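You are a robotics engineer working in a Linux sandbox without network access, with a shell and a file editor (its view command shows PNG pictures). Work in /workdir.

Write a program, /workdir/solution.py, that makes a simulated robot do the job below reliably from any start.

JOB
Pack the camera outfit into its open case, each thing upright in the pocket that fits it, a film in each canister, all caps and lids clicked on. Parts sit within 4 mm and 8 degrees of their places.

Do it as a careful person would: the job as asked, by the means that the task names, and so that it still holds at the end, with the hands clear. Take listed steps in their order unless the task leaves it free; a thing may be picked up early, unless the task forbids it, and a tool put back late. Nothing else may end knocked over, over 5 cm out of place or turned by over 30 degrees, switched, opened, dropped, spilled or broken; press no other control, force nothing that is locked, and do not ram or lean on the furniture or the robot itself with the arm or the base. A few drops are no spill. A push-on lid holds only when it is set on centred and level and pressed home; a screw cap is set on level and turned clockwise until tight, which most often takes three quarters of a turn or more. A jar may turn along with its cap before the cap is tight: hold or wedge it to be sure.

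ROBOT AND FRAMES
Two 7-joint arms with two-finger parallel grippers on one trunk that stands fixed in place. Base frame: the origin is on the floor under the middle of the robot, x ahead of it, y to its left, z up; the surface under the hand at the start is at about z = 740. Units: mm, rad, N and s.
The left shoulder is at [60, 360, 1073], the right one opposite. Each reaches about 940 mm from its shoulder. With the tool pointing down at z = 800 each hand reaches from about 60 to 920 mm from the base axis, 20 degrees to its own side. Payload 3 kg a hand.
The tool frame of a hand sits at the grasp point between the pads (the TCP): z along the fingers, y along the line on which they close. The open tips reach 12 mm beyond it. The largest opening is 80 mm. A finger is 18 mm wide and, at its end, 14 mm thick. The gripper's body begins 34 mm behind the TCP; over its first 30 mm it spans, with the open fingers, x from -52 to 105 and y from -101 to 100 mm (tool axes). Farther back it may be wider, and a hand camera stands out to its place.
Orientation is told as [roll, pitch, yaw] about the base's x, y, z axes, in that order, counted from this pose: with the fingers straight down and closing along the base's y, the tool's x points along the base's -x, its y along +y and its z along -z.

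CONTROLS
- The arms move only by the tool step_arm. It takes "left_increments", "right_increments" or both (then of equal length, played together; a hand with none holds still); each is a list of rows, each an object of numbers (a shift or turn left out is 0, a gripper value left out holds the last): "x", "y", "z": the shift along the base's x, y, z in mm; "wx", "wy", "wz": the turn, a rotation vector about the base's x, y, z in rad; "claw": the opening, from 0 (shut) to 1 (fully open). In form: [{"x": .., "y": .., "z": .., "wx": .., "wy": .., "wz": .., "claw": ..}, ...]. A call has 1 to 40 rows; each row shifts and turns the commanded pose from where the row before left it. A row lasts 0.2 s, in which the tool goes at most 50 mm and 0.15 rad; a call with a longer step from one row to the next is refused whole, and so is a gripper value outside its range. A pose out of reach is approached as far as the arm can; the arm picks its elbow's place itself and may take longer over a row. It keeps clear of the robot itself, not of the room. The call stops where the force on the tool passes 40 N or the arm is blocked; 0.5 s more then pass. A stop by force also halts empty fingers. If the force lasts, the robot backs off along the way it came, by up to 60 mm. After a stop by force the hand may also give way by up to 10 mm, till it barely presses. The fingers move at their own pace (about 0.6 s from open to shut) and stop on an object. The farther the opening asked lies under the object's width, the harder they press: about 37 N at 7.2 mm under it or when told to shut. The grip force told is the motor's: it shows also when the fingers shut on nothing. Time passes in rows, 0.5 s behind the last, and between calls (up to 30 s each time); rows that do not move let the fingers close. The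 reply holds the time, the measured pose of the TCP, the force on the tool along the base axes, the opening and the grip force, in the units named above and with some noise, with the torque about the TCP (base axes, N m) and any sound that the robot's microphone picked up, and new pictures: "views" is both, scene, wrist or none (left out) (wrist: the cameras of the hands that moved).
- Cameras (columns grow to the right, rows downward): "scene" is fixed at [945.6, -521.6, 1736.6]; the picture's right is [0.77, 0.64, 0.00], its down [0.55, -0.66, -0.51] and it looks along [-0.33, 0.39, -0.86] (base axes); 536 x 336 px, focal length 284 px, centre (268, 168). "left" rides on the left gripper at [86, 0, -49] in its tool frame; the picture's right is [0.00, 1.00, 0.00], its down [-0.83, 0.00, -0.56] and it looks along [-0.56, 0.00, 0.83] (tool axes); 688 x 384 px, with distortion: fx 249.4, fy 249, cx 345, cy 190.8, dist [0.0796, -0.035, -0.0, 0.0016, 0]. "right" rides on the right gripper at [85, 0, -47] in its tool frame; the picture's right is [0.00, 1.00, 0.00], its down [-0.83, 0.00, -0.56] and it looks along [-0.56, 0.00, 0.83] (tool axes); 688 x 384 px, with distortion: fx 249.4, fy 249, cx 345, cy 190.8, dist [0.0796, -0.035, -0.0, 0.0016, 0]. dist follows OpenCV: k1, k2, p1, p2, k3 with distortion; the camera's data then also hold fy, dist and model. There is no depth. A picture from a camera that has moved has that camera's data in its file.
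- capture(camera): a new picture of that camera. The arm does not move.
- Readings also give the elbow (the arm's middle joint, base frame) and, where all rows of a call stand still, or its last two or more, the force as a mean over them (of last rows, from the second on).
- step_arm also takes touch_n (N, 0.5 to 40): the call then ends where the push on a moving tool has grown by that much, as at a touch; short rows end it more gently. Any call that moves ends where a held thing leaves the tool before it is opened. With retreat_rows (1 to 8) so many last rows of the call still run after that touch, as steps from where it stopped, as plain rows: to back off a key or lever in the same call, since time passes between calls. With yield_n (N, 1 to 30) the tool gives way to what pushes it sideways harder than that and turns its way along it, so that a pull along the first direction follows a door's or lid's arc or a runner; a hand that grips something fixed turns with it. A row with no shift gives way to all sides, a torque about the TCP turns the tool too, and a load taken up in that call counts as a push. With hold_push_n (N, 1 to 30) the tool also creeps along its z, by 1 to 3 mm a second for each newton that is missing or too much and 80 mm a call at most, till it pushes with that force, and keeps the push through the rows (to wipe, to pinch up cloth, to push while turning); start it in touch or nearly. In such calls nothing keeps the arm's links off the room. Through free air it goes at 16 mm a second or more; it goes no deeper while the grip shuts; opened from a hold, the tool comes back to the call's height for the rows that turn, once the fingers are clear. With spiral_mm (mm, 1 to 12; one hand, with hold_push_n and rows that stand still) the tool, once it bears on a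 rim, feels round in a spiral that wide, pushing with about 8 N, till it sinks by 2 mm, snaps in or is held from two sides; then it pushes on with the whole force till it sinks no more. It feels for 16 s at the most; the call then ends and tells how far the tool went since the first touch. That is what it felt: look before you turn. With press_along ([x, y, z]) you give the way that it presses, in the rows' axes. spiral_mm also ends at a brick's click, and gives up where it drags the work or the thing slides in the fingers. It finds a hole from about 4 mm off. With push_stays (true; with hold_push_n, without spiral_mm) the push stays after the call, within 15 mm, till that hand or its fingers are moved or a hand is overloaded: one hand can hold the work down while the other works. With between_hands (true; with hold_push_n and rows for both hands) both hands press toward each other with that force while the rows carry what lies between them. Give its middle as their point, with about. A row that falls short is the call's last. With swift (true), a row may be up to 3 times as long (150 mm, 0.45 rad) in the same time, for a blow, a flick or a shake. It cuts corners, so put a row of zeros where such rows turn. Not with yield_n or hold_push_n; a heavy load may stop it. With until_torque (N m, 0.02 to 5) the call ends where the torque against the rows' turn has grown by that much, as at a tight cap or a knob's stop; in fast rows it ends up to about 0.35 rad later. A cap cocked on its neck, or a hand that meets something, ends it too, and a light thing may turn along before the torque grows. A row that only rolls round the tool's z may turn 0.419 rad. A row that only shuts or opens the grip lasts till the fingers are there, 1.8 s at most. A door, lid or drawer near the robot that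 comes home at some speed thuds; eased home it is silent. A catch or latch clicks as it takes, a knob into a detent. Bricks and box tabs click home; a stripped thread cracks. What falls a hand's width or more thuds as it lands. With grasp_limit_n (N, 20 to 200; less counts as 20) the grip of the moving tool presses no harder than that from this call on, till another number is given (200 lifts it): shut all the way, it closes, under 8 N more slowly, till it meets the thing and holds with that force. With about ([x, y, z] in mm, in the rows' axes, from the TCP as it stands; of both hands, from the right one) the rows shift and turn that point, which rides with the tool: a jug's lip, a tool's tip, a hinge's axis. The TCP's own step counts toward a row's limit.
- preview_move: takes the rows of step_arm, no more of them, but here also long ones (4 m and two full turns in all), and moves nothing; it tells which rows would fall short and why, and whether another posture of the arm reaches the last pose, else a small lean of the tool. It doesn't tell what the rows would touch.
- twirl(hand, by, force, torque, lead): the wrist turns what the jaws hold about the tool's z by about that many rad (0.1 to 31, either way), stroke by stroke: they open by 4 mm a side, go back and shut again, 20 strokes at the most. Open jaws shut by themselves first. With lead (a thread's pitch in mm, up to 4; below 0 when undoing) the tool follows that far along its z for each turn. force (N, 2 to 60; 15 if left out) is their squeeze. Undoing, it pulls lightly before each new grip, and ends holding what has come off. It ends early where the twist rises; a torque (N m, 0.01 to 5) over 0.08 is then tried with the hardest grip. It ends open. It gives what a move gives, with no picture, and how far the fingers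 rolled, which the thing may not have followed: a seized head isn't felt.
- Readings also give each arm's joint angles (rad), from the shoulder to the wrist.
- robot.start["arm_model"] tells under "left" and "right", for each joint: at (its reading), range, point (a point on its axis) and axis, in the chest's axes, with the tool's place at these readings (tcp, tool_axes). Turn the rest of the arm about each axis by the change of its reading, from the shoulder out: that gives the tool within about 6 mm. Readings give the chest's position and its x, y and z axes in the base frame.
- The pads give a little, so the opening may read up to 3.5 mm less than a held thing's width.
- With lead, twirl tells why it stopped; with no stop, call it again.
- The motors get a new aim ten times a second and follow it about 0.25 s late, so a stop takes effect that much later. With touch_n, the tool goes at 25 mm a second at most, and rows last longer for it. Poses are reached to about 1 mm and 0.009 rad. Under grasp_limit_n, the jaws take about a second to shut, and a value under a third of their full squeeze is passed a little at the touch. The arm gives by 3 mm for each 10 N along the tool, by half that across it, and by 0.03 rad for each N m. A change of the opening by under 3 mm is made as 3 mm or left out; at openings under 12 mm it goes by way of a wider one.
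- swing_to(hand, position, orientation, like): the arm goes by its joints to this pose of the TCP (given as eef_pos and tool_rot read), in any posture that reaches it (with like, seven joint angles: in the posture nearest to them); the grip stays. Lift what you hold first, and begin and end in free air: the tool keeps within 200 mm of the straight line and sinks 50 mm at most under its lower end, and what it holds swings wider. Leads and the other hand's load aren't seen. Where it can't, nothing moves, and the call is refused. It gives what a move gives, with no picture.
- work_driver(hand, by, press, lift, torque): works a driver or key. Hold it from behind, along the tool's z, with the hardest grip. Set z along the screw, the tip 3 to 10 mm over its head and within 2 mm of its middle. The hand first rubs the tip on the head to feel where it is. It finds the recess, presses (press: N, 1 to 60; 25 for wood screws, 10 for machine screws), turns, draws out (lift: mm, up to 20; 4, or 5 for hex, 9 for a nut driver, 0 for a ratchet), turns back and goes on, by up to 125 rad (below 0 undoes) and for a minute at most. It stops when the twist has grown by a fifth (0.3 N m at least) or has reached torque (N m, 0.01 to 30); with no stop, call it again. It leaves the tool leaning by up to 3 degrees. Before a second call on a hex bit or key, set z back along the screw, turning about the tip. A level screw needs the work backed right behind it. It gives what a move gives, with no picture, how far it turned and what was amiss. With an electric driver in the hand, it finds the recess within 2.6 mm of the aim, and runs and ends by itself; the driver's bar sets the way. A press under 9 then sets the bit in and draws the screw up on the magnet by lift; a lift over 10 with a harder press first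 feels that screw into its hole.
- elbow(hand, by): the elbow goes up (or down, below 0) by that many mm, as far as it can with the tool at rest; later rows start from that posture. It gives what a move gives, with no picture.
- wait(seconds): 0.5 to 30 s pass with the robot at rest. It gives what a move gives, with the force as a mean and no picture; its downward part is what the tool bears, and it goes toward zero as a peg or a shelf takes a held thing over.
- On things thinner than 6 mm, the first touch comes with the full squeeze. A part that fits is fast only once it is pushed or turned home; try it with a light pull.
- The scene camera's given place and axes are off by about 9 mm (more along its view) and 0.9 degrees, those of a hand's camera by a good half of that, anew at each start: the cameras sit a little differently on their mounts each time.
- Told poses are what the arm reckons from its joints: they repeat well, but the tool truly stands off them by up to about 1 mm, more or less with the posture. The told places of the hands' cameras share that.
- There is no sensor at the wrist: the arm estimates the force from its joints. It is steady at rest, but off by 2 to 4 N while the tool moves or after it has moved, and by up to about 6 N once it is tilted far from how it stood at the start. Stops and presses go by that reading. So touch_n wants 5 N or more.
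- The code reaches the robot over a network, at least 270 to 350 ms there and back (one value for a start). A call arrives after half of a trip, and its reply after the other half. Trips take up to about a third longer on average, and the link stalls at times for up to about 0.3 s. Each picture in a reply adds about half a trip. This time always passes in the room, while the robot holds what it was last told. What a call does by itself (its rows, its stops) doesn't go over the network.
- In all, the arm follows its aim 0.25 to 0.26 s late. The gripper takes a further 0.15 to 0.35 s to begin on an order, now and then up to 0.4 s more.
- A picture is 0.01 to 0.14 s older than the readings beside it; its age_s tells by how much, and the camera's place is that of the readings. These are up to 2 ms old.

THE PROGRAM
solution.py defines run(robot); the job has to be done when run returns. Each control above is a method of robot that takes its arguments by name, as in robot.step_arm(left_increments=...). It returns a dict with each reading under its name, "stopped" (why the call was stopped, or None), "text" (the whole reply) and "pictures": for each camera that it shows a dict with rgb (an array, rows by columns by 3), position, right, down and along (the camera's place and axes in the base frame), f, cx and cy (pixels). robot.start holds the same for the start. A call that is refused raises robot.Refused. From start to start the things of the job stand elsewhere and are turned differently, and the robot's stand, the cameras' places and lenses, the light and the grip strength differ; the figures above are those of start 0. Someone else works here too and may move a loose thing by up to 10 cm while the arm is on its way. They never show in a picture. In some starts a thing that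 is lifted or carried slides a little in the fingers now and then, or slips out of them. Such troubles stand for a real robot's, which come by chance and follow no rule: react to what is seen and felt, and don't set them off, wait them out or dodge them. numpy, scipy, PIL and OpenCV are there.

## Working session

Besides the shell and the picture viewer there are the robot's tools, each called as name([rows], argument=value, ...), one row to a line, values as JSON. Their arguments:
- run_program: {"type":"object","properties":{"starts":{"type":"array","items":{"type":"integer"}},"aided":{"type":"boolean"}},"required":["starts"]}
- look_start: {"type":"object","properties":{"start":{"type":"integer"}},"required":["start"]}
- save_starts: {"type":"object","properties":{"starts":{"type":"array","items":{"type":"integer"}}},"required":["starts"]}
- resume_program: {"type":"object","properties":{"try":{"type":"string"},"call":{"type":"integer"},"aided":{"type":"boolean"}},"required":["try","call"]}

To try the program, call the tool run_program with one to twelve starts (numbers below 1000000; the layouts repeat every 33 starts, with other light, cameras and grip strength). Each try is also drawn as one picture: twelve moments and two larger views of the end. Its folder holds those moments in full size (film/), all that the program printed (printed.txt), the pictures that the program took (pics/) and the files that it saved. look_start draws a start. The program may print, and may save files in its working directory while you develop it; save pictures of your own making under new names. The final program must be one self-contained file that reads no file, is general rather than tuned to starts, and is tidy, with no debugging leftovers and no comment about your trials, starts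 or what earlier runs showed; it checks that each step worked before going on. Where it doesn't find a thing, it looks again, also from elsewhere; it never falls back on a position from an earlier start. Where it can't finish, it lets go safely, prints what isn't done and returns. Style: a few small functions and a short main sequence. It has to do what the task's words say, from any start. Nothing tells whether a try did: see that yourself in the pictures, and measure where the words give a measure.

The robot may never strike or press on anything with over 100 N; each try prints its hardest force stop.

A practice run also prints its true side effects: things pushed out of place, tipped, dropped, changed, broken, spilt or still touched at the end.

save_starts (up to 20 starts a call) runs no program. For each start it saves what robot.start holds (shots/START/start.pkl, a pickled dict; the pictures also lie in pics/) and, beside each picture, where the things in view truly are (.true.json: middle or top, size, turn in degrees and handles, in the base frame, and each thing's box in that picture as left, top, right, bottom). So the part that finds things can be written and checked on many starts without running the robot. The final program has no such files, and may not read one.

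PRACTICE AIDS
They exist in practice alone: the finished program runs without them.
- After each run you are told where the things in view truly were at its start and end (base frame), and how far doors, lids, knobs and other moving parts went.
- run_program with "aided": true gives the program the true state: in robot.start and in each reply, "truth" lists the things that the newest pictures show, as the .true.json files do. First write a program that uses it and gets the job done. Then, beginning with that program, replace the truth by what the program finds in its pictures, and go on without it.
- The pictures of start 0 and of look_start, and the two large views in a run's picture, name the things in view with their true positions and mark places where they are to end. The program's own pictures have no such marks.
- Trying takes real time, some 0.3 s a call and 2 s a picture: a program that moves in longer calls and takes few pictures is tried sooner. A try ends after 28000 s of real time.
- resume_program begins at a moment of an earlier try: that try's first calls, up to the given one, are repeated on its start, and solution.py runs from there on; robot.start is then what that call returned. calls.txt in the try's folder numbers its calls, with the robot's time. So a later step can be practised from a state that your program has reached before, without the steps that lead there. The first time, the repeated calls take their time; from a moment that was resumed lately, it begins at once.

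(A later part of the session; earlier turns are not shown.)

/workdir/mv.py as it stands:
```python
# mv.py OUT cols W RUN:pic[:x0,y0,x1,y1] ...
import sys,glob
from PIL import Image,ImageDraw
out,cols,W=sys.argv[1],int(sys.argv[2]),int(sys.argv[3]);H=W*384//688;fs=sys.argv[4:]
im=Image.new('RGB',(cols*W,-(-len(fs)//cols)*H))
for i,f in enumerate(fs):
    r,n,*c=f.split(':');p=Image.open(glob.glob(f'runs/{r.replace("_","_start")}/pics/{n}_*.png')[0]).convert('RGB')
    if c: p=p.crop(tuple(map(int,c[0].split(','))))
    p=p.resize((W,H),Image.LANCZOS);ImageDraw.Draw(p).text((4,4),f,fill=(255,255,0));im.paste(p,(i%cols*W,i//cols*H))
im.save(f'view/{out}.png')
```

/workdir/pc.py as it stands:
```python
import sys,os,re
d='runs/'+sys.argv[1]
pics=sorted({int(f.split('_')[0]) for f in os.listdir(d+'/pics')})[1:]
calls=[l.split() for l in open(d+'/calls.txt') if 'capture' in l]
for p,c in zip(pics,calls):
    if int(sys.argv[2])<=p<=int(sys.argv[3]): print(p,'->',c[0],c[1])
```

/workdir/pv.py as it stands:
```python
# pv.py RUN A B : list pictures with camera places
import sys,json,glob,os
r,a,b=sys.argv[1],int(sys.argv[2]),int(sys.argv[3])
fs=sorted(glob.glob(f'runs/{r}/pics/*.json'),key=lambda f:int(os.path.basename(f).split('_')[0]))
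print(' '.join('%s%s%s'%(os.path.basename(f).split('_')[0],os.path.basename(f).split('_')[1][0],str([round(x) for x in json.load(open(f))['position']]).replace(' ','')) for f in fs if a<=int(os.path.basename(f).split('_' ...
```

run_program(starts=[236,237,238,239,240,241,242,243,244,245])

```text
start 236: the program ran to its end; ended at 1268 s after 652 calls; force stops 0; side effects: none; picture: runs/041_start236/film.png
truly, at the start (base frame, mm): film camera middle [717.0, 470.0, 783.0], turned 20.0 degrees; light meter middle [708.0, 355.0, 776.0], turned 86.0 degrees; flash unit middle [896.0, 210.0, 781.0], turned -60.0 degrees; short lens middle [479.0, 166.0, 762.0], turned 94.0 degrees; medium lens middle [477.0, 319.0, 770.0], turned -164.0 degrees; long lens middle [472.0, 424.0, 784.0], turned 80.0 degrees; film canister middle [852.0, -420.0, 766.0], turned 110.0 degrees; film roll middle [420.0, 100.0, 763.0], turned -50.0 degrees; film canister middle [863.0, -162.0, 766.0], turned -48.0 degrees; film roll middle [604.0, -143.0, 763.0], turned 167.0 degrees; film canister middle [644.0, -264.0, 766.0], turned 111.0 degrees; film roll middle [721.0, -263.0, 763.0], turned 102.0 degrees; small lens cap middle [471.0, -51.0, 746.0], turned -114.0 degrees; medium lens cap middle [745.0, -185.0, 746.0], turned -78.0 degrees; large lens cap middle [524.0, -211.0, 746.0], turned 5.0 degrees; canister lid middle [452.0, -288.0, 745.0], turned -94.0 degrees
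truly, at the end (base frame, mm): film camera middle [698.0, 174.0, 795.0], turned -89.0 degrees; light meter middle [607.0, 225.0, 788.0], turned 90.0 degrees; flash unit middle [607.0, 166.0, 793.0], turned -90.0 degrees; short lens middle [607.0, -50.0, 774.0], turned 94.0 degrees; medium lens middle [699.0, -41.0, 782.0], turned -175.0 degrees; long lens middle [698.0, 49.0, 796.0], turned 56.0 degrees; film canister middle [607.0, 52.0, 778.0], turned 156.0 degrees; film canister middle [608.0, 103.0, 778.0], turned -36.0 degrees; film canister middle [606.0, 3.0, 778.0], turned -43.0 degrees; small lens cap middle [607.0, -50.0, 794.0], turned -103.0 degrees; medium lens cap middle [699.0, -41.0, 810.0], turned -89.0 degrees; large lens cap middle [698.0, 49.0, 838.0], turned 5.0 degrees; canister lid middle [608.0, 103.0, 804.0], turned -57.0 degrees; canister lid middle [606.0, 3.0, 804.0], turned -142.0 degrees; canister lid middle [607.0, 52.0, 804.0], turned -114.0 degrees
setback: the canister slipped
setback: the canister lid is not where it was
all packed

start 237: the program ran to its end; ended at 1407 s after 716 calls; force stops 1, the hardest at 40 N; side effects: none; picture: runs/041_start237/film.png
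truly, at the start (base frame, mm): film camera middle [441.0, 196.0, 783.0], turned -73.0 degrees; light meter middle [680.0, 454.0, 776.0], turned 103.0 degrees; flash unit middle [644.0, 390.0, 781.0], turned 60.0 degrees; short lens middle [436.0, 334.0, 762.0], turned 165.0 degrees; medium lens middle [596.0, 288.0, 770.0], turned -44.0 degrees; long lens middle [929.0, 367.0, 784.0], turned 3.0 degrees; film canister middle [773.0, -425.0, 766.0], turned -126.0 degrees; film roll middle [872.0, -192.0, 763.0], turned 179.0 degrees; film canister middle [732.0, -259.0, 766.0], turned -97.0 degrees; film roll middle [837.0, -135.0, 763.0], turned 125.0 degrees; film canister middle [844.0, -246.0, 766.0], turned 12.0 degrees; film roll middle [740.0, -192.0, 763.0], turned -154.0 degrees; small lens cap middle [537.0, -471.0, 746.0], turned 19.0 degrees; medium lens cap middle [397.0, 21.0, 746.0], turned 67.0 degrees; large lens cap middle [492.0, -295.0, 746.0], turned -89.0 degrees; canister lid middle [662.0, -259.0, 745.0], turned 149.0 degrees
truly, at the end (base frame, mm): film camera middle [701.0, 123.0, 795.0], turned -90.0 degrees; light meter middle [610.0, 173.0, 788.0], turned 90.0 degrees; flash unit middle [610.0, 114.0, 793.0], turned 90.0 degrees; short lens middle [610.0, -103.0, 774.0], turned 143.0 degrees; medium lens middle [702.0, -91.0, 782.0], turned -34.0 degrees; long lens middle [702.0, -1.0, 796.0], turned 59.0 degrees; film canister middle [610.0, -47.0, 778.0], turned -90.0 degrees; film canister middle [609.0, 3.0, 778.0], turned 37.0 degrees; small lens cap middle [610.0, -103.0, 794.0], turned 68.0 degrees; medium lens cap middle [702.0, -91.0, 810.0], turned 89.0 degrees; large lens cap middle [702.0, -1.0, 838.0], turned -80.0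 degrees; canister lid middle [609.0, 3.0, 804.0], turned 171.0 degrees; canister lid middle [610.0, -47.0, 804.0], turned 101.0 degrees; canister lid middle [609.0, 52.0, 804.0], turned 57.0 degrees
setback: the film slipped
setback: the camera slipped
all packed

start 238: the program ran to its end; ended at 1305 s after 653 calls; force stops 0; side effects: none; picture: runs/041_start238/film.png
truly, at the start (base frame, mm): film camera middle [670.0, 494.0, 783.0], turned 89.0 degrees; light meter middle [802.0, 334.0, 776.0], turned -169.0 degrees; flash unit middle [782.0, 540.0, 781.0], turned -158.0 degrees; short lens middle [719.0, 311.0, 762.0], turned -85.0 degrees; medium lens middle [441.0, 461.0, 770.0], turned 120.0 degrees; long lens middle [916.0, 211.0, 784.0], turned 26.0 degrees; film canister middle [431.0, 62.0, 766.0], turned -1.0 degrees; film roll middle [913.0, -306.0, 763.0], turned -71.0 degrees; film canister middle [595.0, -421.0, 766.0], turned -105.0 degrees; film roll middle [877.0, -48.0, 763.0], turned 93.0 degrees; film canister middle [540.0, -186.0, 766.0], turned -104.0 degrees; film roll middle [753.0, -320.0, 763.0], turned 90.0 degrees; small lens cap middle [503.0, -263.0, 746.0], turned -90.0 degrees; medium lens cap middle [532.0, -343.0, 746.0], turned -163.0 degrees; large lens cap middle [629.0, -332.0, 746.0], turned 119.0 degrees; canister lid middle [852.0, -318.0, 745.0], turned -104.0 degrees
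truly, at the end (base frame, mm): film camera middle [700.0, 173.0, 795.0], turned -90.0 degrees; light meter middle [606.0, 225.0, 788.0], turned -90.0 degrees; flash unit middle [607.0, 164.0, 793.0], turned -90.0 degrees; short lens middle [607.0, -52.0, 774.0], turned -106.0 degrees; medium lens middle [699.0, -40.0, 782.0], turned 87.0 degrees; long lens middle [700.0, 49.0, 796.0], turned 141.0 degrees; film canister middle [608.0, 51.0, 778.0], turned 11.0 degrees; film canister middle [607.0, 3.0, 778.0], turned -70.0 degrees; film canister middle [606.0, 102.0, 778.0], turned -67.0 degrees; small lens cap middle [607.0, -52.0, 794.0], turned -78.0 degrees; medium lens cap middle [699.0, -40.0, 810.0], turned -161.0 degrees; large lens cap middle [700.0, 49.0, 838.0], turned 131.0 degrees; canister lid middle [607.0, 3.0, 804.0], turned -80.0 degrees; canister lid middle [606.0, 102.0, 804.0], turned -126.0 degrees; canister lid middle [608.0, 51.0, 804.0], turned 125.0 degrees
all packed

start 239: the program ran to its end; ended at 800 s after 447 calls; force stops 0; side effects: none; picture: runs/041_start239/film.png
truly, at the start (base frame, mm): film camera middle [778.0, 515.0, 783.0], turned -98.0 degrees; light meter middle [403.0, 406.0, 776.0], turned 165.0 degrees; flash unit middle [532.0, 328.0, 781.0], turned 145.0 degrees; short lens middle [596.0, 516.0, 762.0], turned -102.0 degrees; medium lens middle [609.0, 412.0, 770.0], turned -30.0 degrees; long lens middle [779.0, 385.0, 784.0], turned 28.0 degrees; film canister middle [647.0, -275.0, 766.0], turned -20.0 degrees; film roll middle [587.0, -260.0, 763.0], turned -54.0 degrees; film canister middle [666.0, -454.0, 766.0], turned -59.0 degrees; film roll middle [420.0, -14.0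, 763.0], turned -171.0 degrees; film canister middle [766.0, -288.0, 766.0], turned 43.0 degrees; film roll middle [844.0, -326.0, 763.0], turned 73.0 degrees; small lens cap middle [461.0, -177.0, 746.0], turned -89.0 degrees; medium lens cap middle [758.0, -186.0, 746.0], turned -109.0 degrees; large lens cap middle [473.0, -80.0, 746.0], turned -14.0 degrees; canister lid middle [566.0, -372.0, 745.0], turned -38.0 degrees
truly, at the end (base frame, mm): film camera middle [700.0, 173.0, 795.0], turned -90.0 degrees; light meter middle [610.0, 225.0, 788.0], turned 89.0 degrees; flash unit middle [609.0, 164.0, 793.0], turned 90.0 degrees; short lens middle [608.0, -50.0, 774.0], turned -147.0 degrees; medium lens middle [701.0, -41.0, 782.0], turned -61.0 degrees; long lens middle [702.0, 48.0, 796.0], turned 4.0 degrees; small lens cap middle [608.0, -50.0, 794.0], turned -89.0 degrees; medium lens cap middle [701.0, -41.0, 810.0], turned -117.0 degrees; large lens cap middle [702.0, 48.0, 838.0], turned -27.0 degrees; canister lid middle [609.0, 54.0, 804.0], turned 10.0 degrees; canister lid middle [610.0, 102.0, 804.0], turned 179.0 degrees; canister lid middle [609.0, 4.0, 804.0], turned 8.0 degrees
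all packed

start 240: the program ran to its end; ended at 1155 s after 607 calls; force stops 0; side effects: none; picture: runs/041_start240/film.png
truly, at the start (base frame, mm): film camera middle [616.0, 346.0, 783.0], turned -170.0 degrees; light meter middle [595.0, 565.0, 776.0], turned -66.0 degrees; flash unit middle [844.0, 473.0, 781.0], turned 132.0 degrees; short lens middle [899.0, 338.0, 762.0], turned 89.0 degrees; medium lens middle [807.0, 321.0, 770.0], turned -163.0 degrees; long lens middle [709.0, 566.0, 784.0], turned 104.0 degrees; film canister middle [805.0, -144.0, 766.0], turned -110.0 degrees; film roll middle [659.0, -133.0, 763.0], turned 120.0 degrees; film canister middle [875.0, -121.0, 766.0], turned -141.0 degrees; film roll middle [704.0, -221.0, 763.0], turned 26.0 degrees; film canister middle [785.0, -317.0, 766.0], turned 161.0 degrees; film roll middle [761.0, -400.0, 763.0], turned 128.0 degrees; small lens cap middle [528.0, -363.0, 746.0], turned -15.0 degrees; medium lens cap middle [588.0, -261.0, 746.0], turned -141.0 degrees; large lens cap middle [393.0, -367.0, 746.0], turned 97.0 degrees; canister lid middle [450.0, 25.0, 745.0], turned 135.0 degrees
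truly, at the end (base frame, mm): film camera middle [700.0, 173.0, 795.0], turned -90.0 degrees; light meter middle [607.0, 226.0, 788.0], turned -90.0 degrees; flash unit middle [607.0, 166.0, 793.0], turned 90.0 degrees; short lens middle [607.0, -50.0, 774.0], turned -143.0 degrees; medium lens middle [699.0, -40.0, 782.0], turned -163.0 degrees; long lens middle [700.0, 50.0, 796.0], turned 69.0 degrees; film canister middle [608.0, 104.0, 778.0], turned -98.0 degrees; film canister middle [607.0, 4.0, 778.0], turned -175.0 degrees; small lens cap middle [607.0, -50.0, 794.0], turned 19.0 degrees; medium lens cap middle [699.0, -40.0, 810.0], turned -141.0 degrees; large lens cap middle [700.0, 50.0, 838.0], turned 97.0 degrees; canister lid middle [608.0, 52.0, 804.0], turned 88.0 degrees; canister lid middle [608.0, 104.0, 804.0], turned 79.0 degrees; canister lid middle [607.0, 4.0, 804.0], turned -66.0 degrees
all packed

start 241: the program ran to its end; ended at 1303 s after 673 calls; force stops 0; side effects: none; picture: runs/041_start241/film.png
truly, at the start (base frame, mm): film camera middle [425.0, 287.0, 783.0], turned -125.0 degrees; light meter middle [414.0, 421.0, 776.0], turned 53.0 degrees; flash unit middle [854.0, 345.0, 781.0], turned 48.0 degrees; short lens middle [589.0, 468.0, 762.0], turned 164.0 degrees; medium lens middle [565.0, 327.0, 770.0], turned -35.0 degrees; long lens middle [683.0, 362.0, 784.0], turned 34.0 degrees; film canister middle [717.0, -196.0, 766.0], turned 27.0 degrees; film roll middle [735.0, -260.0, 763.0], turned -94.0 degrees; film canister middle [864.0, -144.0, 766.0], turned 27.0 degrees; film roll middle [850.0, -68.0, 763.0], turned -82.0 degrees; film canister middle [618.0, -446.0, 766.0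], turned 3.0 degrees; film roll middle [522.0, -347.0, 763.0], turned -93.0 degrees; small lens cap middle [587.0, -142.0, 746.0], turned -145.0 degrees; medium lens cap middle [479.0, -94.0, 746.0], turned 102.0 degrees; large lens cap middle [366.0, -184.0, 746.0], turned -47.0 degrees; canister lid middle [602.0, -266.0, 745.0], turned 45.0 degrees
truly, at the end (base frame, mm): film camera middle [701.0, 173.0, 795.0], turned -90.0 degrees; light meter middle [609.0, 224.0, 788.0], turned -90.0 degrees; flash unit middle [610.0, 164.0, 793.0], turned 90.0 degrees; short lens middle [608.0, -53.0, 774.0], turned 111.0 degrees; medium lens middle [701.0, -41.0, 782.0], turned -105.0 degrees; long lens middle [700.0, 48.0, 796.0], turned 12.0 degrees; film canister middle [609.0, 2.0, 778.0], turned 45.0 degrees; small lens cap middle [608.0, -53.0, 794.0], turned -151.0 degrees; medium lens cap middle [701.0, -41.0, 810.0], turned 79.0 degrees; large lens cap middle [700.0, 48.0, 838.0], turned -1.0 degrees; canister lid middle [608.0, 54.0, 804.0], turned 19.0 degrees; canister lid middle [609.0, 102.0, 804.0], turned -39.0 degrees; canister lid middle [609.0, 2.0, 804.0], turned 46.0 degrees
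setback: the long lens is not where it was
setback: the canister lid did not go home
setback: the flash unit did not go home
all packed

start 242: the program ran to its end; ended at 1087 s after 579 calls; force stops 1, the hardest at 40 N; side effects: none; picture: runs/041_start242/film.png
truly, at the start (base frame, mm): film camera middle [695.0, 431.0, 783.0], turned -124.0 degrees; light meter middle [931.0, 376.0, 776.0], turned -120.0 degrees; flash unit middle [548.0, 627.0, 781.0], turned 40.0 degrees; short lens middle [387.0, 194.0, 762.0], turned 157.0 degrees; medium lens middle [439.0, 401.0, 770.0], turned -42.0 degrees; long lens middle [875.0, 304.0, 784.0], turned 173.0 degrees; film canister middle [394.0, -213.0, 766.0], turned 77.0 degrees; film roll middle [557.0, -110.0, 763.0], turned 7.0 degrees; film canister middle [787.0, -220.0, 766.0], turned 50.0 degrees; film roll middle [794.0, -81.0, 763.0], turned 93.0 degrees; film canister middle [873.0, -134.0, 766.0], turned 35.0 degrees; film roll middle [793.0, -297.0, 763.0], turned 87.0 degrees; small lens cap middle [677.0, -426.0, 746.0], turned 40.0 degrees; medium lens cap middle [591.0, -192.0, 746.0], turned 61.0 degrees; large lens cap middle [682.0, -174.0, 746.0], turned 164.0 degrees; canister lid middle [467.0, -24.0, 745.0], turned -171.0 degrees
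truly, at the end (base frame, mm): film camera middle [697.0, 222.0, 795.0], turned -89.0 degrees; light meter middle [605.0, 273.0, 788.0], turned -90.0 degrees; flash unit middle [605.0, 213.0, 793.0], turned 91.0 degrees; short lens middle [606.0, -3.0, 774.0], turned 157.0 degrees; medium lens middle [698.0, 8.0, 782.0], turned -64.0 degrees; long lens middle [698.0, 97.0, 796.0], turned 15.0 degrees; film canister middle [607.0, 50.0, 778.0], turned 101.0 degrees; small lens cap middle [606.0, -3.0, 794.0], turned 73.0 degrees; medium lens cap middle [698.0, 8.0, 810.0], turned 50.0 degrees; large lens cap middle [698.0, 97.0, 838.0], turned 177.0 degrees; canister lid middle [605.0, 102.0, 804.0], turned -158.0 degrees; canister lid middle [606.0, 150.0, 804.0], turned 57.0 degrees; canister lid middle [607.0, 50.0, 804.0], turned -89.0 degrees
all packed

start 243: the program ran to its end; ended at 1017 s after 547 calls; force stops 0; side effects: none; picture: runs/041_start243/film.png
truly, at the start (base frame, mm): film camera middle [814.0, 460.0, 783.0], turned -175.0 degrees; light meter middle [667.0, 333.0, 776.0], turned 115.0 degrees; flash unit middle [444.0, 123.0, 781.0], turned -88.0 degrees; short lens middle [790.0, 286.0, 762.0], turned 97.0 degrees; medium lens middle [645.0, 475.0, 770.0], turned -75.0 degrees; long lens middle [885.0, 246.0, 784.0], turned 31.0 degrees; film canister middle [712.0, -394.0, 766.0], turned 105.0 degrees; film roll middle [563.0, -347.0, 763.0], turned 3.0 degrees; film canister middle [731.0, -272.0, 766.0], turned -81.0 degrees; film roll middle [768.0, -342.0, 763.0], turned 150.0 degrees; film canister middle [547.0, -244.0, 766.0], turned -16.0 degrees; film roll middle [641.0, -328.0, 763.0],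 turned 11.0 degrees; small lens cap middle [448.0, -340.0, 746.0], turned 39.0 degrees; medium lens cap middle [658.0, -210.0, 746.0], turned 87.0 degrees; large lens cap middle [564.0, -438.0, 746.0], turned -73.0 degrees; canister lid middle [347.0, -125.0, 745.0], turned 170.0 degrees
truly, at the end (base frame, mm): film camera middle [698.0, 123.0, 795.0], turned -90.0 degrees; light meter middle [607.0, 176.0, 788.0], turned 90.0 degrees; flash unit middle [607.0, 115.0, 793.0], turned -90.0 degrees; short lens middle [606.0, -100.0, 774.0], turned 85.0 degrees; medium lens middle [697.0, -90.0, 782.0], turned -109.0 degrees; long lens middle [699.0, -1.0, 796.0], turned 31.0 degrees; film canister middle [605.0, -46.0, 778.0], turned 140.0 degrees; film canister middle [606.0, 4.0, 778.0], turned -63.0 degrees; film canister middle [606.0, 54.0, 778.0], turned 5.0 degrees; small lens cap middle [606.0, -100.0, 794.0], turned 62.0 degrees; medium lens cap middle [697.0, -90.0, 810.0], turned 52.0 degrees; large lens cap middle [699.0, -1.0, 838.0], turned -50.0 degrees; canister lid middle [606.0, 54.0, 804.0], turned 169.0 degrees; canister lid middle [605.0, -46.0, 804.0], turned 53.0 degrees; canister lid middle [606.0, 4.0, 804.0], turned 51.0 degrees
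all packed

start 244: the program ran to its end; ended at 1215 s after 624 calls; force stops 0; side effects: none; picture: runs/041_start244/film.png
truly, at the start (base frame, mm): film camera middle [600.0, 354.0, 783.0], turned -104.0 degrees; light meter middle [855.0, 447.0, 776.0], turned -47.0 degrees; flash unit middle [831.0, 525.0, 781.0], turned 40.0 degrees; short lens middle [413.0, 102.0, 762.0], turned -125.0 degrees; medium lens middle [630.0, 517.0, 770.0], turned -11.0 degrees; long lens middle [834.0, 289.0, 784.0], turned 66.0 degrees; film canister middle [401.0, -160.0, 766.0], turned 144.0 degrees; film roll middle [811.0, -175.0, 763.0], turned -161.0 degrees; film canister middle [735.0, -382.0, 766.0], turned 54.0 degrees; film roll middle [882.0, -80.0, 763.0], turned 7.0 degrees; film canister middle [740.0, -248.0, 766.0], turned -164.0 degrees; film roll middle [805.0, -411.0, 763.0], turned 11.0 degrees; small lens cap middle [520.0, -246.0, 746.0], turned 35.0 degrees; medium lens cap middle [646.0, -255.0, 746.0], turned -146.0 degrees; large lens cap middle [655.0, -152.0, 746.0], turned 124.0 degrees; canister lid middle [622.0, -378.0, 745.0], turned -109.0 degrees
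truly, at the end (base frame, mm): film camera middle [702.0, 173.0, 795.0], turned -90.0 degrees; light meter middle [609.0, 225.0, 788.0], turned -91.0 degrees; flash unit middle [610.0, 166.0, 793.0], turned 90.0 degrees; short lens middle [609.0, -49.0, 774.0], turned -160.0 degrees; medium lens middle [701.0, -40.0, 782.0], turned -46.0 degrees; long lens middle [701.0, 49.0, 796.0], turned -15.0 degrees; film canister middle [609.0, 4.0, 778.0], turned 89.0 degrees; small lens cap middle [609.0, -49.0, 794.0], turned 44.0 degrees; medium lens cap middle [701.0, -40.0, 810.0], turned -148.0 degrees; large lens cap middle [701.0, 49.0, 838.0], turned 101.0 degrees; canister lid middle [609.0, 4.0, 804.0], turned -75.0 degrees; canister lid middle [610.0, 53.0, 804.0], turned -131.0 degrees; canister lid middle [608.0, 105.0, 804.0], turned -60.0 degrees
setback: the film slipped
all packed

start 245: the program ran to its end; ended at 2088 s after 1066 calls; force stops 0; side effects: none; picture: runs/041_start245/film.png
truly, at the start (base frame, mm): film camera middle [713.0, 448.0, 783.0], turned -52.0 degrees; light meter middle [728.0, 202.0, 776.0], turned 57.0 degrees; flash unit middle [943.0, 220.0, 781.0], turned 26.0 degrees; short lens middle [645.0, 289.0, 762.0], turned -116.0 degrees; medium lens middle [478.0, 396.0, 770.0], turned -79.0 degrees; long lens middle [857.0, 234.0, 784.0], turned -177.0 degrees; film canister middle [823.0, -372.0, 766.0], turned 82.0 degrees; film roll middle [449.0, -277.0, 763.0], turned 106.0 degrees; film canister middle [704.0, -389.0, 766.0], turned -24.0 degrees; film roll middle [437.0, 0.0, 763.0], turned 62.0 degrees; film canister middle [673.0, -228.0, 766.0], turned -95.0 degrees; film roll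 middle [626.0, -332.0, 763.0], turned -138.0 degrees; small lens cap middle [589.0, -463.0, 746.0], turned -127.0 degrees; medium lens cap middle [702.0, -513.0, 746.0], turned 132.0 degrees; large lens cap middle [830.0, -163.0, 746.0], turned 166.0 degrees; canister lid middle [554.0, -237.0, 745.0], turned 7.0 degrees
truly, at the end (base frame, mm): film camera middle [729.0, 325.0, 763.0], turned -74.0 degrees; light meter middle [608.0, 125.0, 788.0], turned 90.0 degrees; flash unit middle [609.0, 65.0, 793.0], turned 91.0 degrees; short lens middle [609.0, -152.0, 774.0], turned -138.0 degrees; medium lens middle [701.0, -139.0, 782.0], turned -123.0 degrees; long lens middle [701.0, -51.0, 796.0], turned -87.0 degrees; film canister middle [609.0, -47.0, 778.0], turned 118.0 degrees; film canister middle [610.0, -98.0, 778.0], turned 12.0 degrees; small lens cap middle [609.0, -152.0, 794.0], turned -92.0 degrees; medium lens cap middle [701.0, -139.0, 810.0], turned 157.0 degrees; large lens cap middle [701.0, -51.0, 838.0], turned -69.0 degrees; canister lid middle [609.0, -47.0, 804.0], turned 22.0 degrees; canister lid middle [610.0, 3.0, 804.0], turned 85.0 degrees; canister lid middle [610.0, -98.0, 804.0], turned 91.0 degrees
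setback: the medium lens cap is not where it was
setback: the camera slipped
setback: found no camera
setback: found no camera
setback: found no camera
setback: found no camera
setback: found no camera
setback: found no camera
setback: found no camera
setback: found no camera
not packed: camera
```

View /workdir/runs/041_start245/film.png

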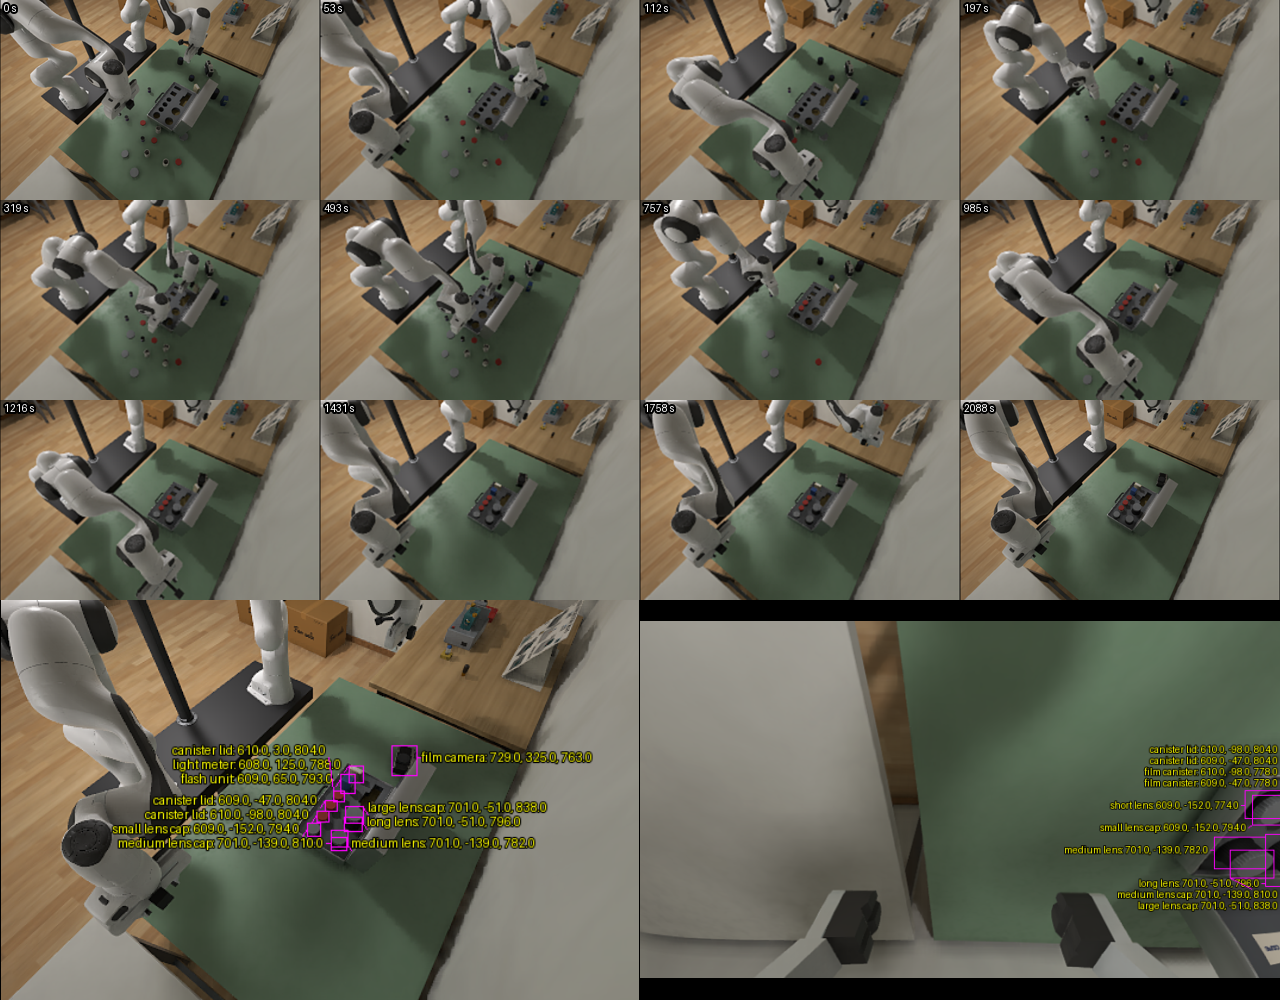

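```bash
cd /workdir && cat src/a_shapes.py | sed -n '/^class Kind\|^Kind\|^@dataclass/,$p' | tail -n +1 | head -190; cat src/e_grips.py
```

```text
@dataclass(eq=False)
class Kind:
    name: str
    size: tuple
    look: list  # blocks whose hull is what shows against the mat
    grips: tuple  # how far above its foot the fingers may end
    pale: tuple = ()  # spots that are paler than those at its other end
    extras: tuple = ()  # blocks that jut out of it
    upright: "Kind" = None  # of a fallen thing: what it is once it stands again


def bevelled(x, y, low, high, bevel):
    cut = 0.6 * bevel
    return [box((-x, x), (-y, y), (low + cut, high - cut), bevel),
            box((cut - x, x - cut), (cut - y, y - cut), (low, high), bevel - cut)]


def lens(name, width, height, grips):
    look = [drum(width - 0.6, 8, height - 8.5), drum(width - 8.5, 8, height)]
    return Kind(name, (width, width, height), look, grips, [(0, 0, 3)])


def cap(name, width):
    return Kind(name, (width, width, 12), [drum(width - 0.5, 0.6, 11.5)], (2.5,))


CAMERA = Kind("camera", (128, 34, 68), bevelled(63.5, 16.5, 2.4, 69, 3.8), (43, 50), [(25, y, 75) for y in (-4, 0, 4)],
              (box((-15, 39), (-29, 0), (4, 58)), box((-8, 32), (-16, 16), (60, 86)), box((-58, 58), (-9, 9), (60, 77))))
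METER = Kind("light meter", (22, 52, 72), bevelled(11, 26, 0, 72, 4), (45, 52), [(0, 0, 58)])
FLASH = Kind("flash unit", (32, 40, 82), bevelled(15.8, 19.6, 0.5, 81.2, 3.2), (54, 62), [(0, 0, 66)])
CANISTER = Kind("canister", (33, 33, 53), [drum(33, 1, 53)], (34,), [(0, 0, 0)])
FILM = Kind("film", (24, 24, 42), [drum(23.5, 2.5, 41.5), drum(11, 3, 46.5)], (33,), [(0, 0, 35)])
LID = Kind("canister lid", (39, 39, 10), [drum(38, 0.5, 9.5)], (2.5,))
LENSES = [lens("short lens", 45, 44, (30,)), lens("medium lens", 52, 60, (35,)), lens("long lens", 58, 88, (56, 64))]
CAPS = [cap("small lens cap", 45), cap("medium lens cap", 52), cap("large lens cap", 58)]
COVERS = [LID, *CAPS]

# Pockets as (thing, x, y, yaw) in the frame of the case, whose lid stands open on its +x side.
POCKETS = [(CANISTER, -48, -82, 0), (CANISTER, -48, -32, 0), (CANISTER, -48, 18, 0),
           (LENSES[0], -48, -136, 0), (LENSES[1], 44, -125, 0), (LENSES[2], 44, -36, 0),
           (CAMERA, 50, 88, -np.pi / 2), (FLASH, -48, 80, np.pi / 2), (METER, -48, 140, np.pi / 2)]
CAMERA_POCKET = [(-65, -18), (-16, -18), (-16, -30), (40, -30), (40, -18), (65, -18), (65, 18), (-65, 18)]
CHAMFER = 2.2

LID_POSE = pose_of(103, 0, 53, pitch=0.169)
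HANDLE = box((-127, -98), (-50, 50), (15, 45))
CASE_BULK = [box((-98, 100), (-174, 174), (0, 52)), HANDLE, *placed([box((0, 64), (-174, 174), (0, 197))], LID_POSE)]
CASE_WALLS = [*[box(xs, (-174, 174), (0, 52)) for xs in ((-100, -94), (94, 104))],
              *[box((-98, 100), ys, (0, 52)) for ys in ((-175, -170), (170, 175))]]
CASE_PARTS = [box((-98, 100), (-174, 174), (0, FOAM - 5)), HANDLE, *CASE_WALLS,
              *placed([box((52, 64), (-174, 174), (0, 197)), box((0, 64), (-174, 174), (192, 197)),
                       box((0, 64), (-174, 174), (0, 5)), box((0, 64), (-175, -170), (0, 197)),
                       box((0, 64), (170, 175), (0, 197))], LID_POSE)]


def is_round(kind):
    return kind.size[0] == kind.size[1]


def parts(kind):
    x, y, height = kind.size
    return [box((-x / 2, x / 2), (-y / 2, y / 2), (0, height), x / 2 * is_round(kind)), *kind.extras]


def lying(kind, turn):
    """The kind on its side, with its top toward +x."""
    x, y, height = kind.size
    thick, wide = (y, x) if turn else (x, y)
    look = placed(placed(kind.look, pose_of(yaw=turn)), pose_of(-height / 2, 0, thick / 2, pitch=np.pi / 2))
    level = kind.pale[0][2]
    ring = np.array([spot for a in (-0.5, 0.5) for b in (-0.15, 0, 0.15) for spot in ((0, a, b), (0, b, a))])
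    pale = ring * (1 if level else 0.4) * [0, wide, thick] + [level - height / 2, 0, thick / 2]
    return Kind("fallen " + kind.name, (height, wide, thick), look, (max(thick / 2 - 9, 2.5),), pale, upright=kind)


def upturned(kind):
    return Kind("upturned " + kind.name, kind.size, kind.look, kind.grips, upright=kind)


FALLEN = [lying(kind, 0) for kind in (CANISTER, FILM, FLASH, METER, *LENSES)]
FALLEN += [lying(kind, np.pi / 2) for kind in (FLASH, METER)]


def pocket_rim(kind, x, y, yaw):
    """The corners of a pocket's mouth, anticlockwise; a round one's lie at the foot of its chamfer."""
    a, b = np.array(kind.size[:2]) / 2 + 1
    rim = CAMERA_POCKET if kind is CAMERA else [(-a, -b), (a, -b), (a, b), (-a, b)]
    return to_base(pose_of(x, y, FOAM, yaw=yaw), circle(a, -CHAMFER) if is_round(kind) else np.c_[rim, np.zeros(len(rim))])


@dataclass(eq=False)
class Thing:
    kind: Kind
    pose: np.ndarray  # of the middle of its foot

    @property
    def sort(self):
        return self.kind.upright or self.kind

    def blocks(self):
        return placed(parts(self.kind), self.pose)


def blocks_of(things):
    return [block for thing in things for block in thing.blocks()]


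def in_pocket(things, place):
    return [thing for thing in things if np.array_equal(thing.pose[:2], place[:2])]


def seats():
    """Where each thing ends, in the frame of the case and in the order of packing. A film is let go inside its canister."""
    for kind, x, y, yaw in POCKETS:
        stack = [(kind, 0)]
        if kind is CANISTER:
            stack += [(FILM, 24), (LID, 47)]
        if kind in LENSES:
            stack += [(CAPS[LENSES.index(kind)], kind.size[2] - 8)]
        yield from (Thing(part, pose_of(x, y, FLOOR + z, yaw=yaw)) for part, z in stack)


# ---------------------------------------------------------------- choosing grips

Grip = namedtuple("Grip", "side hold width")  # hold: the hand's pose in the frame of the thing
Stance = namedtuple("Stance", "gap pose opening")  # pose: the thing's, turned as the hand takes or leaves it
UPRIGHT, SLANTING = (0, 0.15, -0.15, 0.3, -0.3), (0.45, 0.6, 0.7, 0.8)
UP = pose_of(z=40)  # the straight way onto a thing or a seat
ROOMY, TIGHT = 6.0, 2.0


def faces(kind, tilt):
    """Where the jaws may shut on it, as (x, y, turn, width, depth).

    The camera is held over its mount or, slanting, beside its prism.
    """
    x, y, _ = kind.size
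    if kind is CAMERA:
        return [(-28, 0, np.pi, y, x)] if tilt > 0.4 else [(8, -6, turn, 46, x) for turn in (0, np.pi)]
    if is_round(kind):
        return [(0, 0, 0, y, x)]
    if kind.upright:  # leaves its top free for the other hand
        return [(min(kind.upright.grips[-1] - 16 - x / 2, 0), 0, turn, y, x) for turn in (0, np.pi)]
    return [(0, 0, 0, y, x), (0, 0, np.pi / 2, x, y)]


def grips(kind, tilts):
    """The ways to hold such a thing. A slanting hand grips deeper, if need be askew, and at its longest reach a little short."""
    for tilt, tips, side in itertools.product(tilts, kind.grips, SIDES):
        height = max(tips - 12 * (tilt > 0.4), 2.5) + 12 * np.cos(tilt) + 9 * abs(np.sin(tilt))
        short = 6 * (tilt > 0.75 and tips > 3)
        skews = (0, 0.25, -0.25, 0.5, -0.5) if tilt > 0.4 and not is_round(kind) else (0,)
        for (x, y, turn, width, depth), skew in itertools.product(faces(kind, tilt), skews):
            cos, sin, yaw = np.cos(skew), abs(np.sin(skew)), turn + skew
            span = min(width * cos + depth * sin, (width + 22 * sin) / cos)
            yield Grip(side, pose_of(x + short * np.cos(yaw), y + short * np.sin(yaw), height, tilt, yaw), span)


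def stance(grip, thing, blocks, spares=(9,)):
    """The roomiest way of having this grip on the thing, or None."""
    period = 0.2 if is_round(thing.kind) else np.pi if thing.kind in (FLASH, METER) else 2 * np.pi
    poses = np.array([thing.pose + pose_of(yaw=turn) for turn in period * np.arange(-int(13 / period), 13 / period)])
    hands = np.c_[axes_of(poses) @ grip.hold[:3] + poses[:, :3], poses[:, 3:] + grip.hold[3:]]
    reached, twist, _ = posture(grip.side, hands)
    if not reached.any():
        return None
    best = None
    for opening in np.minimum(np.add(spares, grip.width), 80):
        gaps, hand = np.full(len(poses), ROOMY), hand_beads(grip.side, opening)
        for share in (0, 1, 0.5):
            left = gaps > TIGHT
            gaps[left] = np.minimum(gaps[left], clearance(grip.side, hands[left] + share * UP, hand, blocks))
        choice = np.where(gaps > TIGHT, gaps - np.abs(twist + 0.5) / 4, -np.inf).argmax()
        if gaps[choice] > (best.gap + 1 if best else TIGHT):
            best = Stance(gaps[choice], poses[choice], opening)
    return best


def takes(thing, blocks):
    """Yields each (grip, stance) with which the thing can be picked up, however it then hangs."""
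    for grip in grips(thing.kind, UPRIGHT + SLANTING):
        if take := stance(grip, thing, blocks + thing.blocks(), (16, 9)):
            yield grip, take


def merit(grip, take, put=None):
    """Prefers room round the hand, an upright hand, square jaws and the nearer arm."""
    slant = 12 * abs(grip.hold[4]) + 6 * abs(np.sin(2 * grip.hold[5]))
    return take.gap + (put or take).gap - slant + SIDES[grip.side] * take.pose[1] / 300 - grip.width / 50


def can_carry(thing, grip, take, put, blocks):
    hand = hand_beads(grip.side, grip.width, placed(parts(thing.kind), inverse(grip.hold)))
    return route(grip.side, compose(take.pose, grip.hold) + UP, compose(put.pose, grip.hold) + UP, hand, blocks) is not None
```

```bash
cd /workdir && python3 pv.py 041_start245 625 720; echo; python3 pc.py 041_start245 625 700 | tr '\n' ';'; sed -n '1,/^@dataclass/p' src/a_shapes.py
```

```text
629r[468,-397,844] 631r[595,-111,981] 633r[641,-112,937] 643l[772,376,883] 648l[772,375,883] 655l[395,149,1090] 657l[396,450,1090] 659l[622,480,1097] 661l[622,229,1096] 663l[751,547,1097] 665l[944,506,1114] 667l[943,213,1114] 669l[901,14,1114] 671l[629,352,1097] 675r[396,-151,1091] 677r[396,-448,1091] 679r[623,-478,1097] 681r[623,-231,1097] 683r[752,-545,1098] 686r[942,-504,1113] 688r[941,-211,1114] 690r[900,-13,1114] 692r[626,-351,1097] 697l[779,358,895] 702l[778,358,895] 705l[525,64,950] 707l[525,63,904] 715l[396,149,1091] 717l[396,450,1091] 720l[622,479,1098]

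629 -> 576 1108.5;631 -> 578 1113.7;633 -> 580 1115.9;643 -> 590 1138.9;648 -> 595 1147.3;655 -> 601 1157.6;657 -> 603 1160.5;659 -> 605 1162.9;661 -> 607 1165.5;663 -> 609 1169.3;665 -> 611 1173.0;667 -> 613 1176.0;669 -> 615 1178.4;671 -> 617 1182.5;675 -> 621 1198.2;677 -> 623 1201.7;679 -> 625 1204.1;681 -> 627 1207.6;683 -> 629 1212.2;686 -> 631 1215.9;688 -> 633 1218.9;690 -> 635 1221.3;692 -> 637 1224.9;697 -> 642 1244.8;"""Packs the camera outfit into its open case.

The hand cameras are calibrated on the case's pockets and the table is surveyed for the known shapes.
Then one thing after the other is measured from close by, carried along a clear path and seated by touch.
Lengths are in mm and angles in rad. A pose is [x, y, z, roll, pitch, yaw] in the base frame.
"""
import itertools
from collections import Counter, namedtuple
from dataclasses import dataclass
from functools import cached_property

import cv2
import numpy as np
from scipy import ndimage
from scipy.sparse.csgraph import dijkstra
from scipy.spatial.transform import Rotation


class Setback(Exception):
    """A step that did not work; the job goes on from a fresh look."""


# ---------------------------------------------------------------- geometry

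Block = namedtuple("Block", "centre half radius axes")


def pose_of(x=0.0, y=0.0, z=0.0, pitch=0.0, yaw=0.0):
    return np.array([x, y, z, 0.0, pitch, yaw])


def axes_of(pose):
    return Rotation.from_euler("xyz", pose[..., 3:]).as_matrix()


def to_base(pose, points):
    return points @ axes_of(pose).T + pose[:3]


def compose(outer, inner):
    """The pose that inner, given in the frame of outer, has; its yaw runs on beyond half a turn."""
    turn = Rotation.from_matrix(axes_of(outer) @ axes_of(inner)).as_euler("xyz")
    yaw = outer[5] + inner[5]
    return np.r_[to_base(outer, inner[:3]), turn[:2], yaw + wrap(turn[2] - yaw)]


def inverse(pose):
    turn = Rotation.from_matrix(axes_of(pose).T).as_euler("xyz")
    return np.r_[-pose[:3] @ axes_of(pose), turn[:2], wrap(turn[2] + pose[5]) - pose[5]]


def unit(vectors):
    return vectors / (np.linalg.norm(vectors, axis=-1, keepdims=True) + 1e-12)


def wrap(angle):
    return (angle + np.pi) % (2 * np.pi) - np.pi


def box(xs, ys, zs, radius=0.0):
    """A block between the given bounds; radius rounds its upright edges."""
    bounds = np.array([xs, ys, zs], float)
    return Block(bounds.mean(1), np.ptp(bounds, axis=1) / 2, radius, np.eye(3))


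def drum(diameter, low, high):
    r = diameter / 2
    return box((-r, r), (-r, r), (low, high), r)


def circle(radius, height):
    angles = np.arange(36) * np.pi / 18
    return np.c_[radius * np.cos(angles), radius * np.sin(angles), np.full(36, height)]


def placed(blocks, pose):
    return [Block(to_base(pose, b.centre), b.half, b.radius, axes_of(pose) @ b.axes) for b in blocks]


def distance(points, blocks):
    """Signed distance from each point to the nearest block."""
    nearest = np.full(points.shape[:-1], np.inf)
    for b in blocks:
        x, y, z = np.moveaxis(np.abs((points - b.centre) @ b.axes) - b.half + [b.radius, b.radius, 0], -1, 0)
        side = np.hypot(x.clip(0), y.clip(0)) + np.maximum(x, y).clip(None, 0) - b.radius
        nearest = np.minimum(nearest, np.hypot(side.clip(0), z.clip(0)) + np.maximum(side, z).clip(None, 0))
    return nearest


def corners(block):
    angles = np.arange(32) * np.pi / 16 + np.pi / 32
    ring = np.c_[np.cos(angles), np.sin(angles)]
    ring = np.unique(np.sign(ring) * (block.half[:2] - block.radius) + ring * block.radius, axis=0)
    points = [(x, y, z) for x, y in ring for z in (-block.half[2], block.half[2])]
    return np.array(points) @ block.axes.T + block.centre


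def beads(block, size):
    """Rows of [x, y, z, radius]: small balls that stand for the block in tests of clearance."""
    r = min(size, block.half.min())
    rows = [np.linspace(r - h, h - r, int(np.ceil((h - r) / (0.8 * r))) + 1) for h in block.half]
    grid = np.array(list(itertools.product(*rows)))
    core = block.half[:2] - max(block.radius, r)
    out = grid[:, :2] - grid[:, :2].clip(-core, core)
    grid[:, :2] -= out - unit(out) * np.linalg.norm(out, axis=1, keepdims=True).clip(0, max(block.radius - r, 0))
    return np.c_[grid @ block.axes.T + block.centre, np.full(len(grid), r)]


# ---------------------------------------------------------------- the outfit and its case

TABLE, FOAM, FLOOR = 740.0, 40.0, 12.0  # the foam's top and the pockets' floors are told from the table


@dataclass(eq=False)
```

```bash
cd /workdir && python3 pv.py 041_start245 720 760; echo; python3 pc.py 041_start245 700 760 | tr '\n' ';'; python3 mv.py a 3 460 041_245:643 041_245:648 041_245:659 041_245:661 041_245:663 041_245:665 041_245:697 041_245:702 041_245:707
```

```text
720l[622,479,1098] 722l[622,229,1098] 724l[751,547,1098] 726l[942,507,1114] 728l[943,213,1115] 731l[900,15,1114] 733l[627,353,1098] 737r[396,-150,1090] 739r[397,-448,1090] 741r[623,-480,1099] 743r[623,-230,1097] 745r[752,-545,1097] 747r[941,-502,1114] 750r[942,-210,1114] 752r[899,-12,1114] 754r[626,-350,1098] 759l[649,248,880]

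702 -> 647 1252.7;705 -> 650 1260.7;707 -> 652 1262.8;715 -> 660 1275.3;717 -> 662 1278.2;720 -> 664 1280.5;722 -> 666 1283.0;724 -> 668 1287.1;726 -> 670 1290.7;728 -> 672 1293.7;731 -> 675 1297.7;733 -> 677 1301.3;737 -> 681 1316.4;739 -> 683 1320.0;741 -> 685 1323.2;743 -> 687 1326.7;745 -> 689 1330.5;747 -> 691 1334.8;750 -> 694 1339.2;752 -> 696 1341.5;754 -> 698 1345.0;759 -> 702 1362.1;
```

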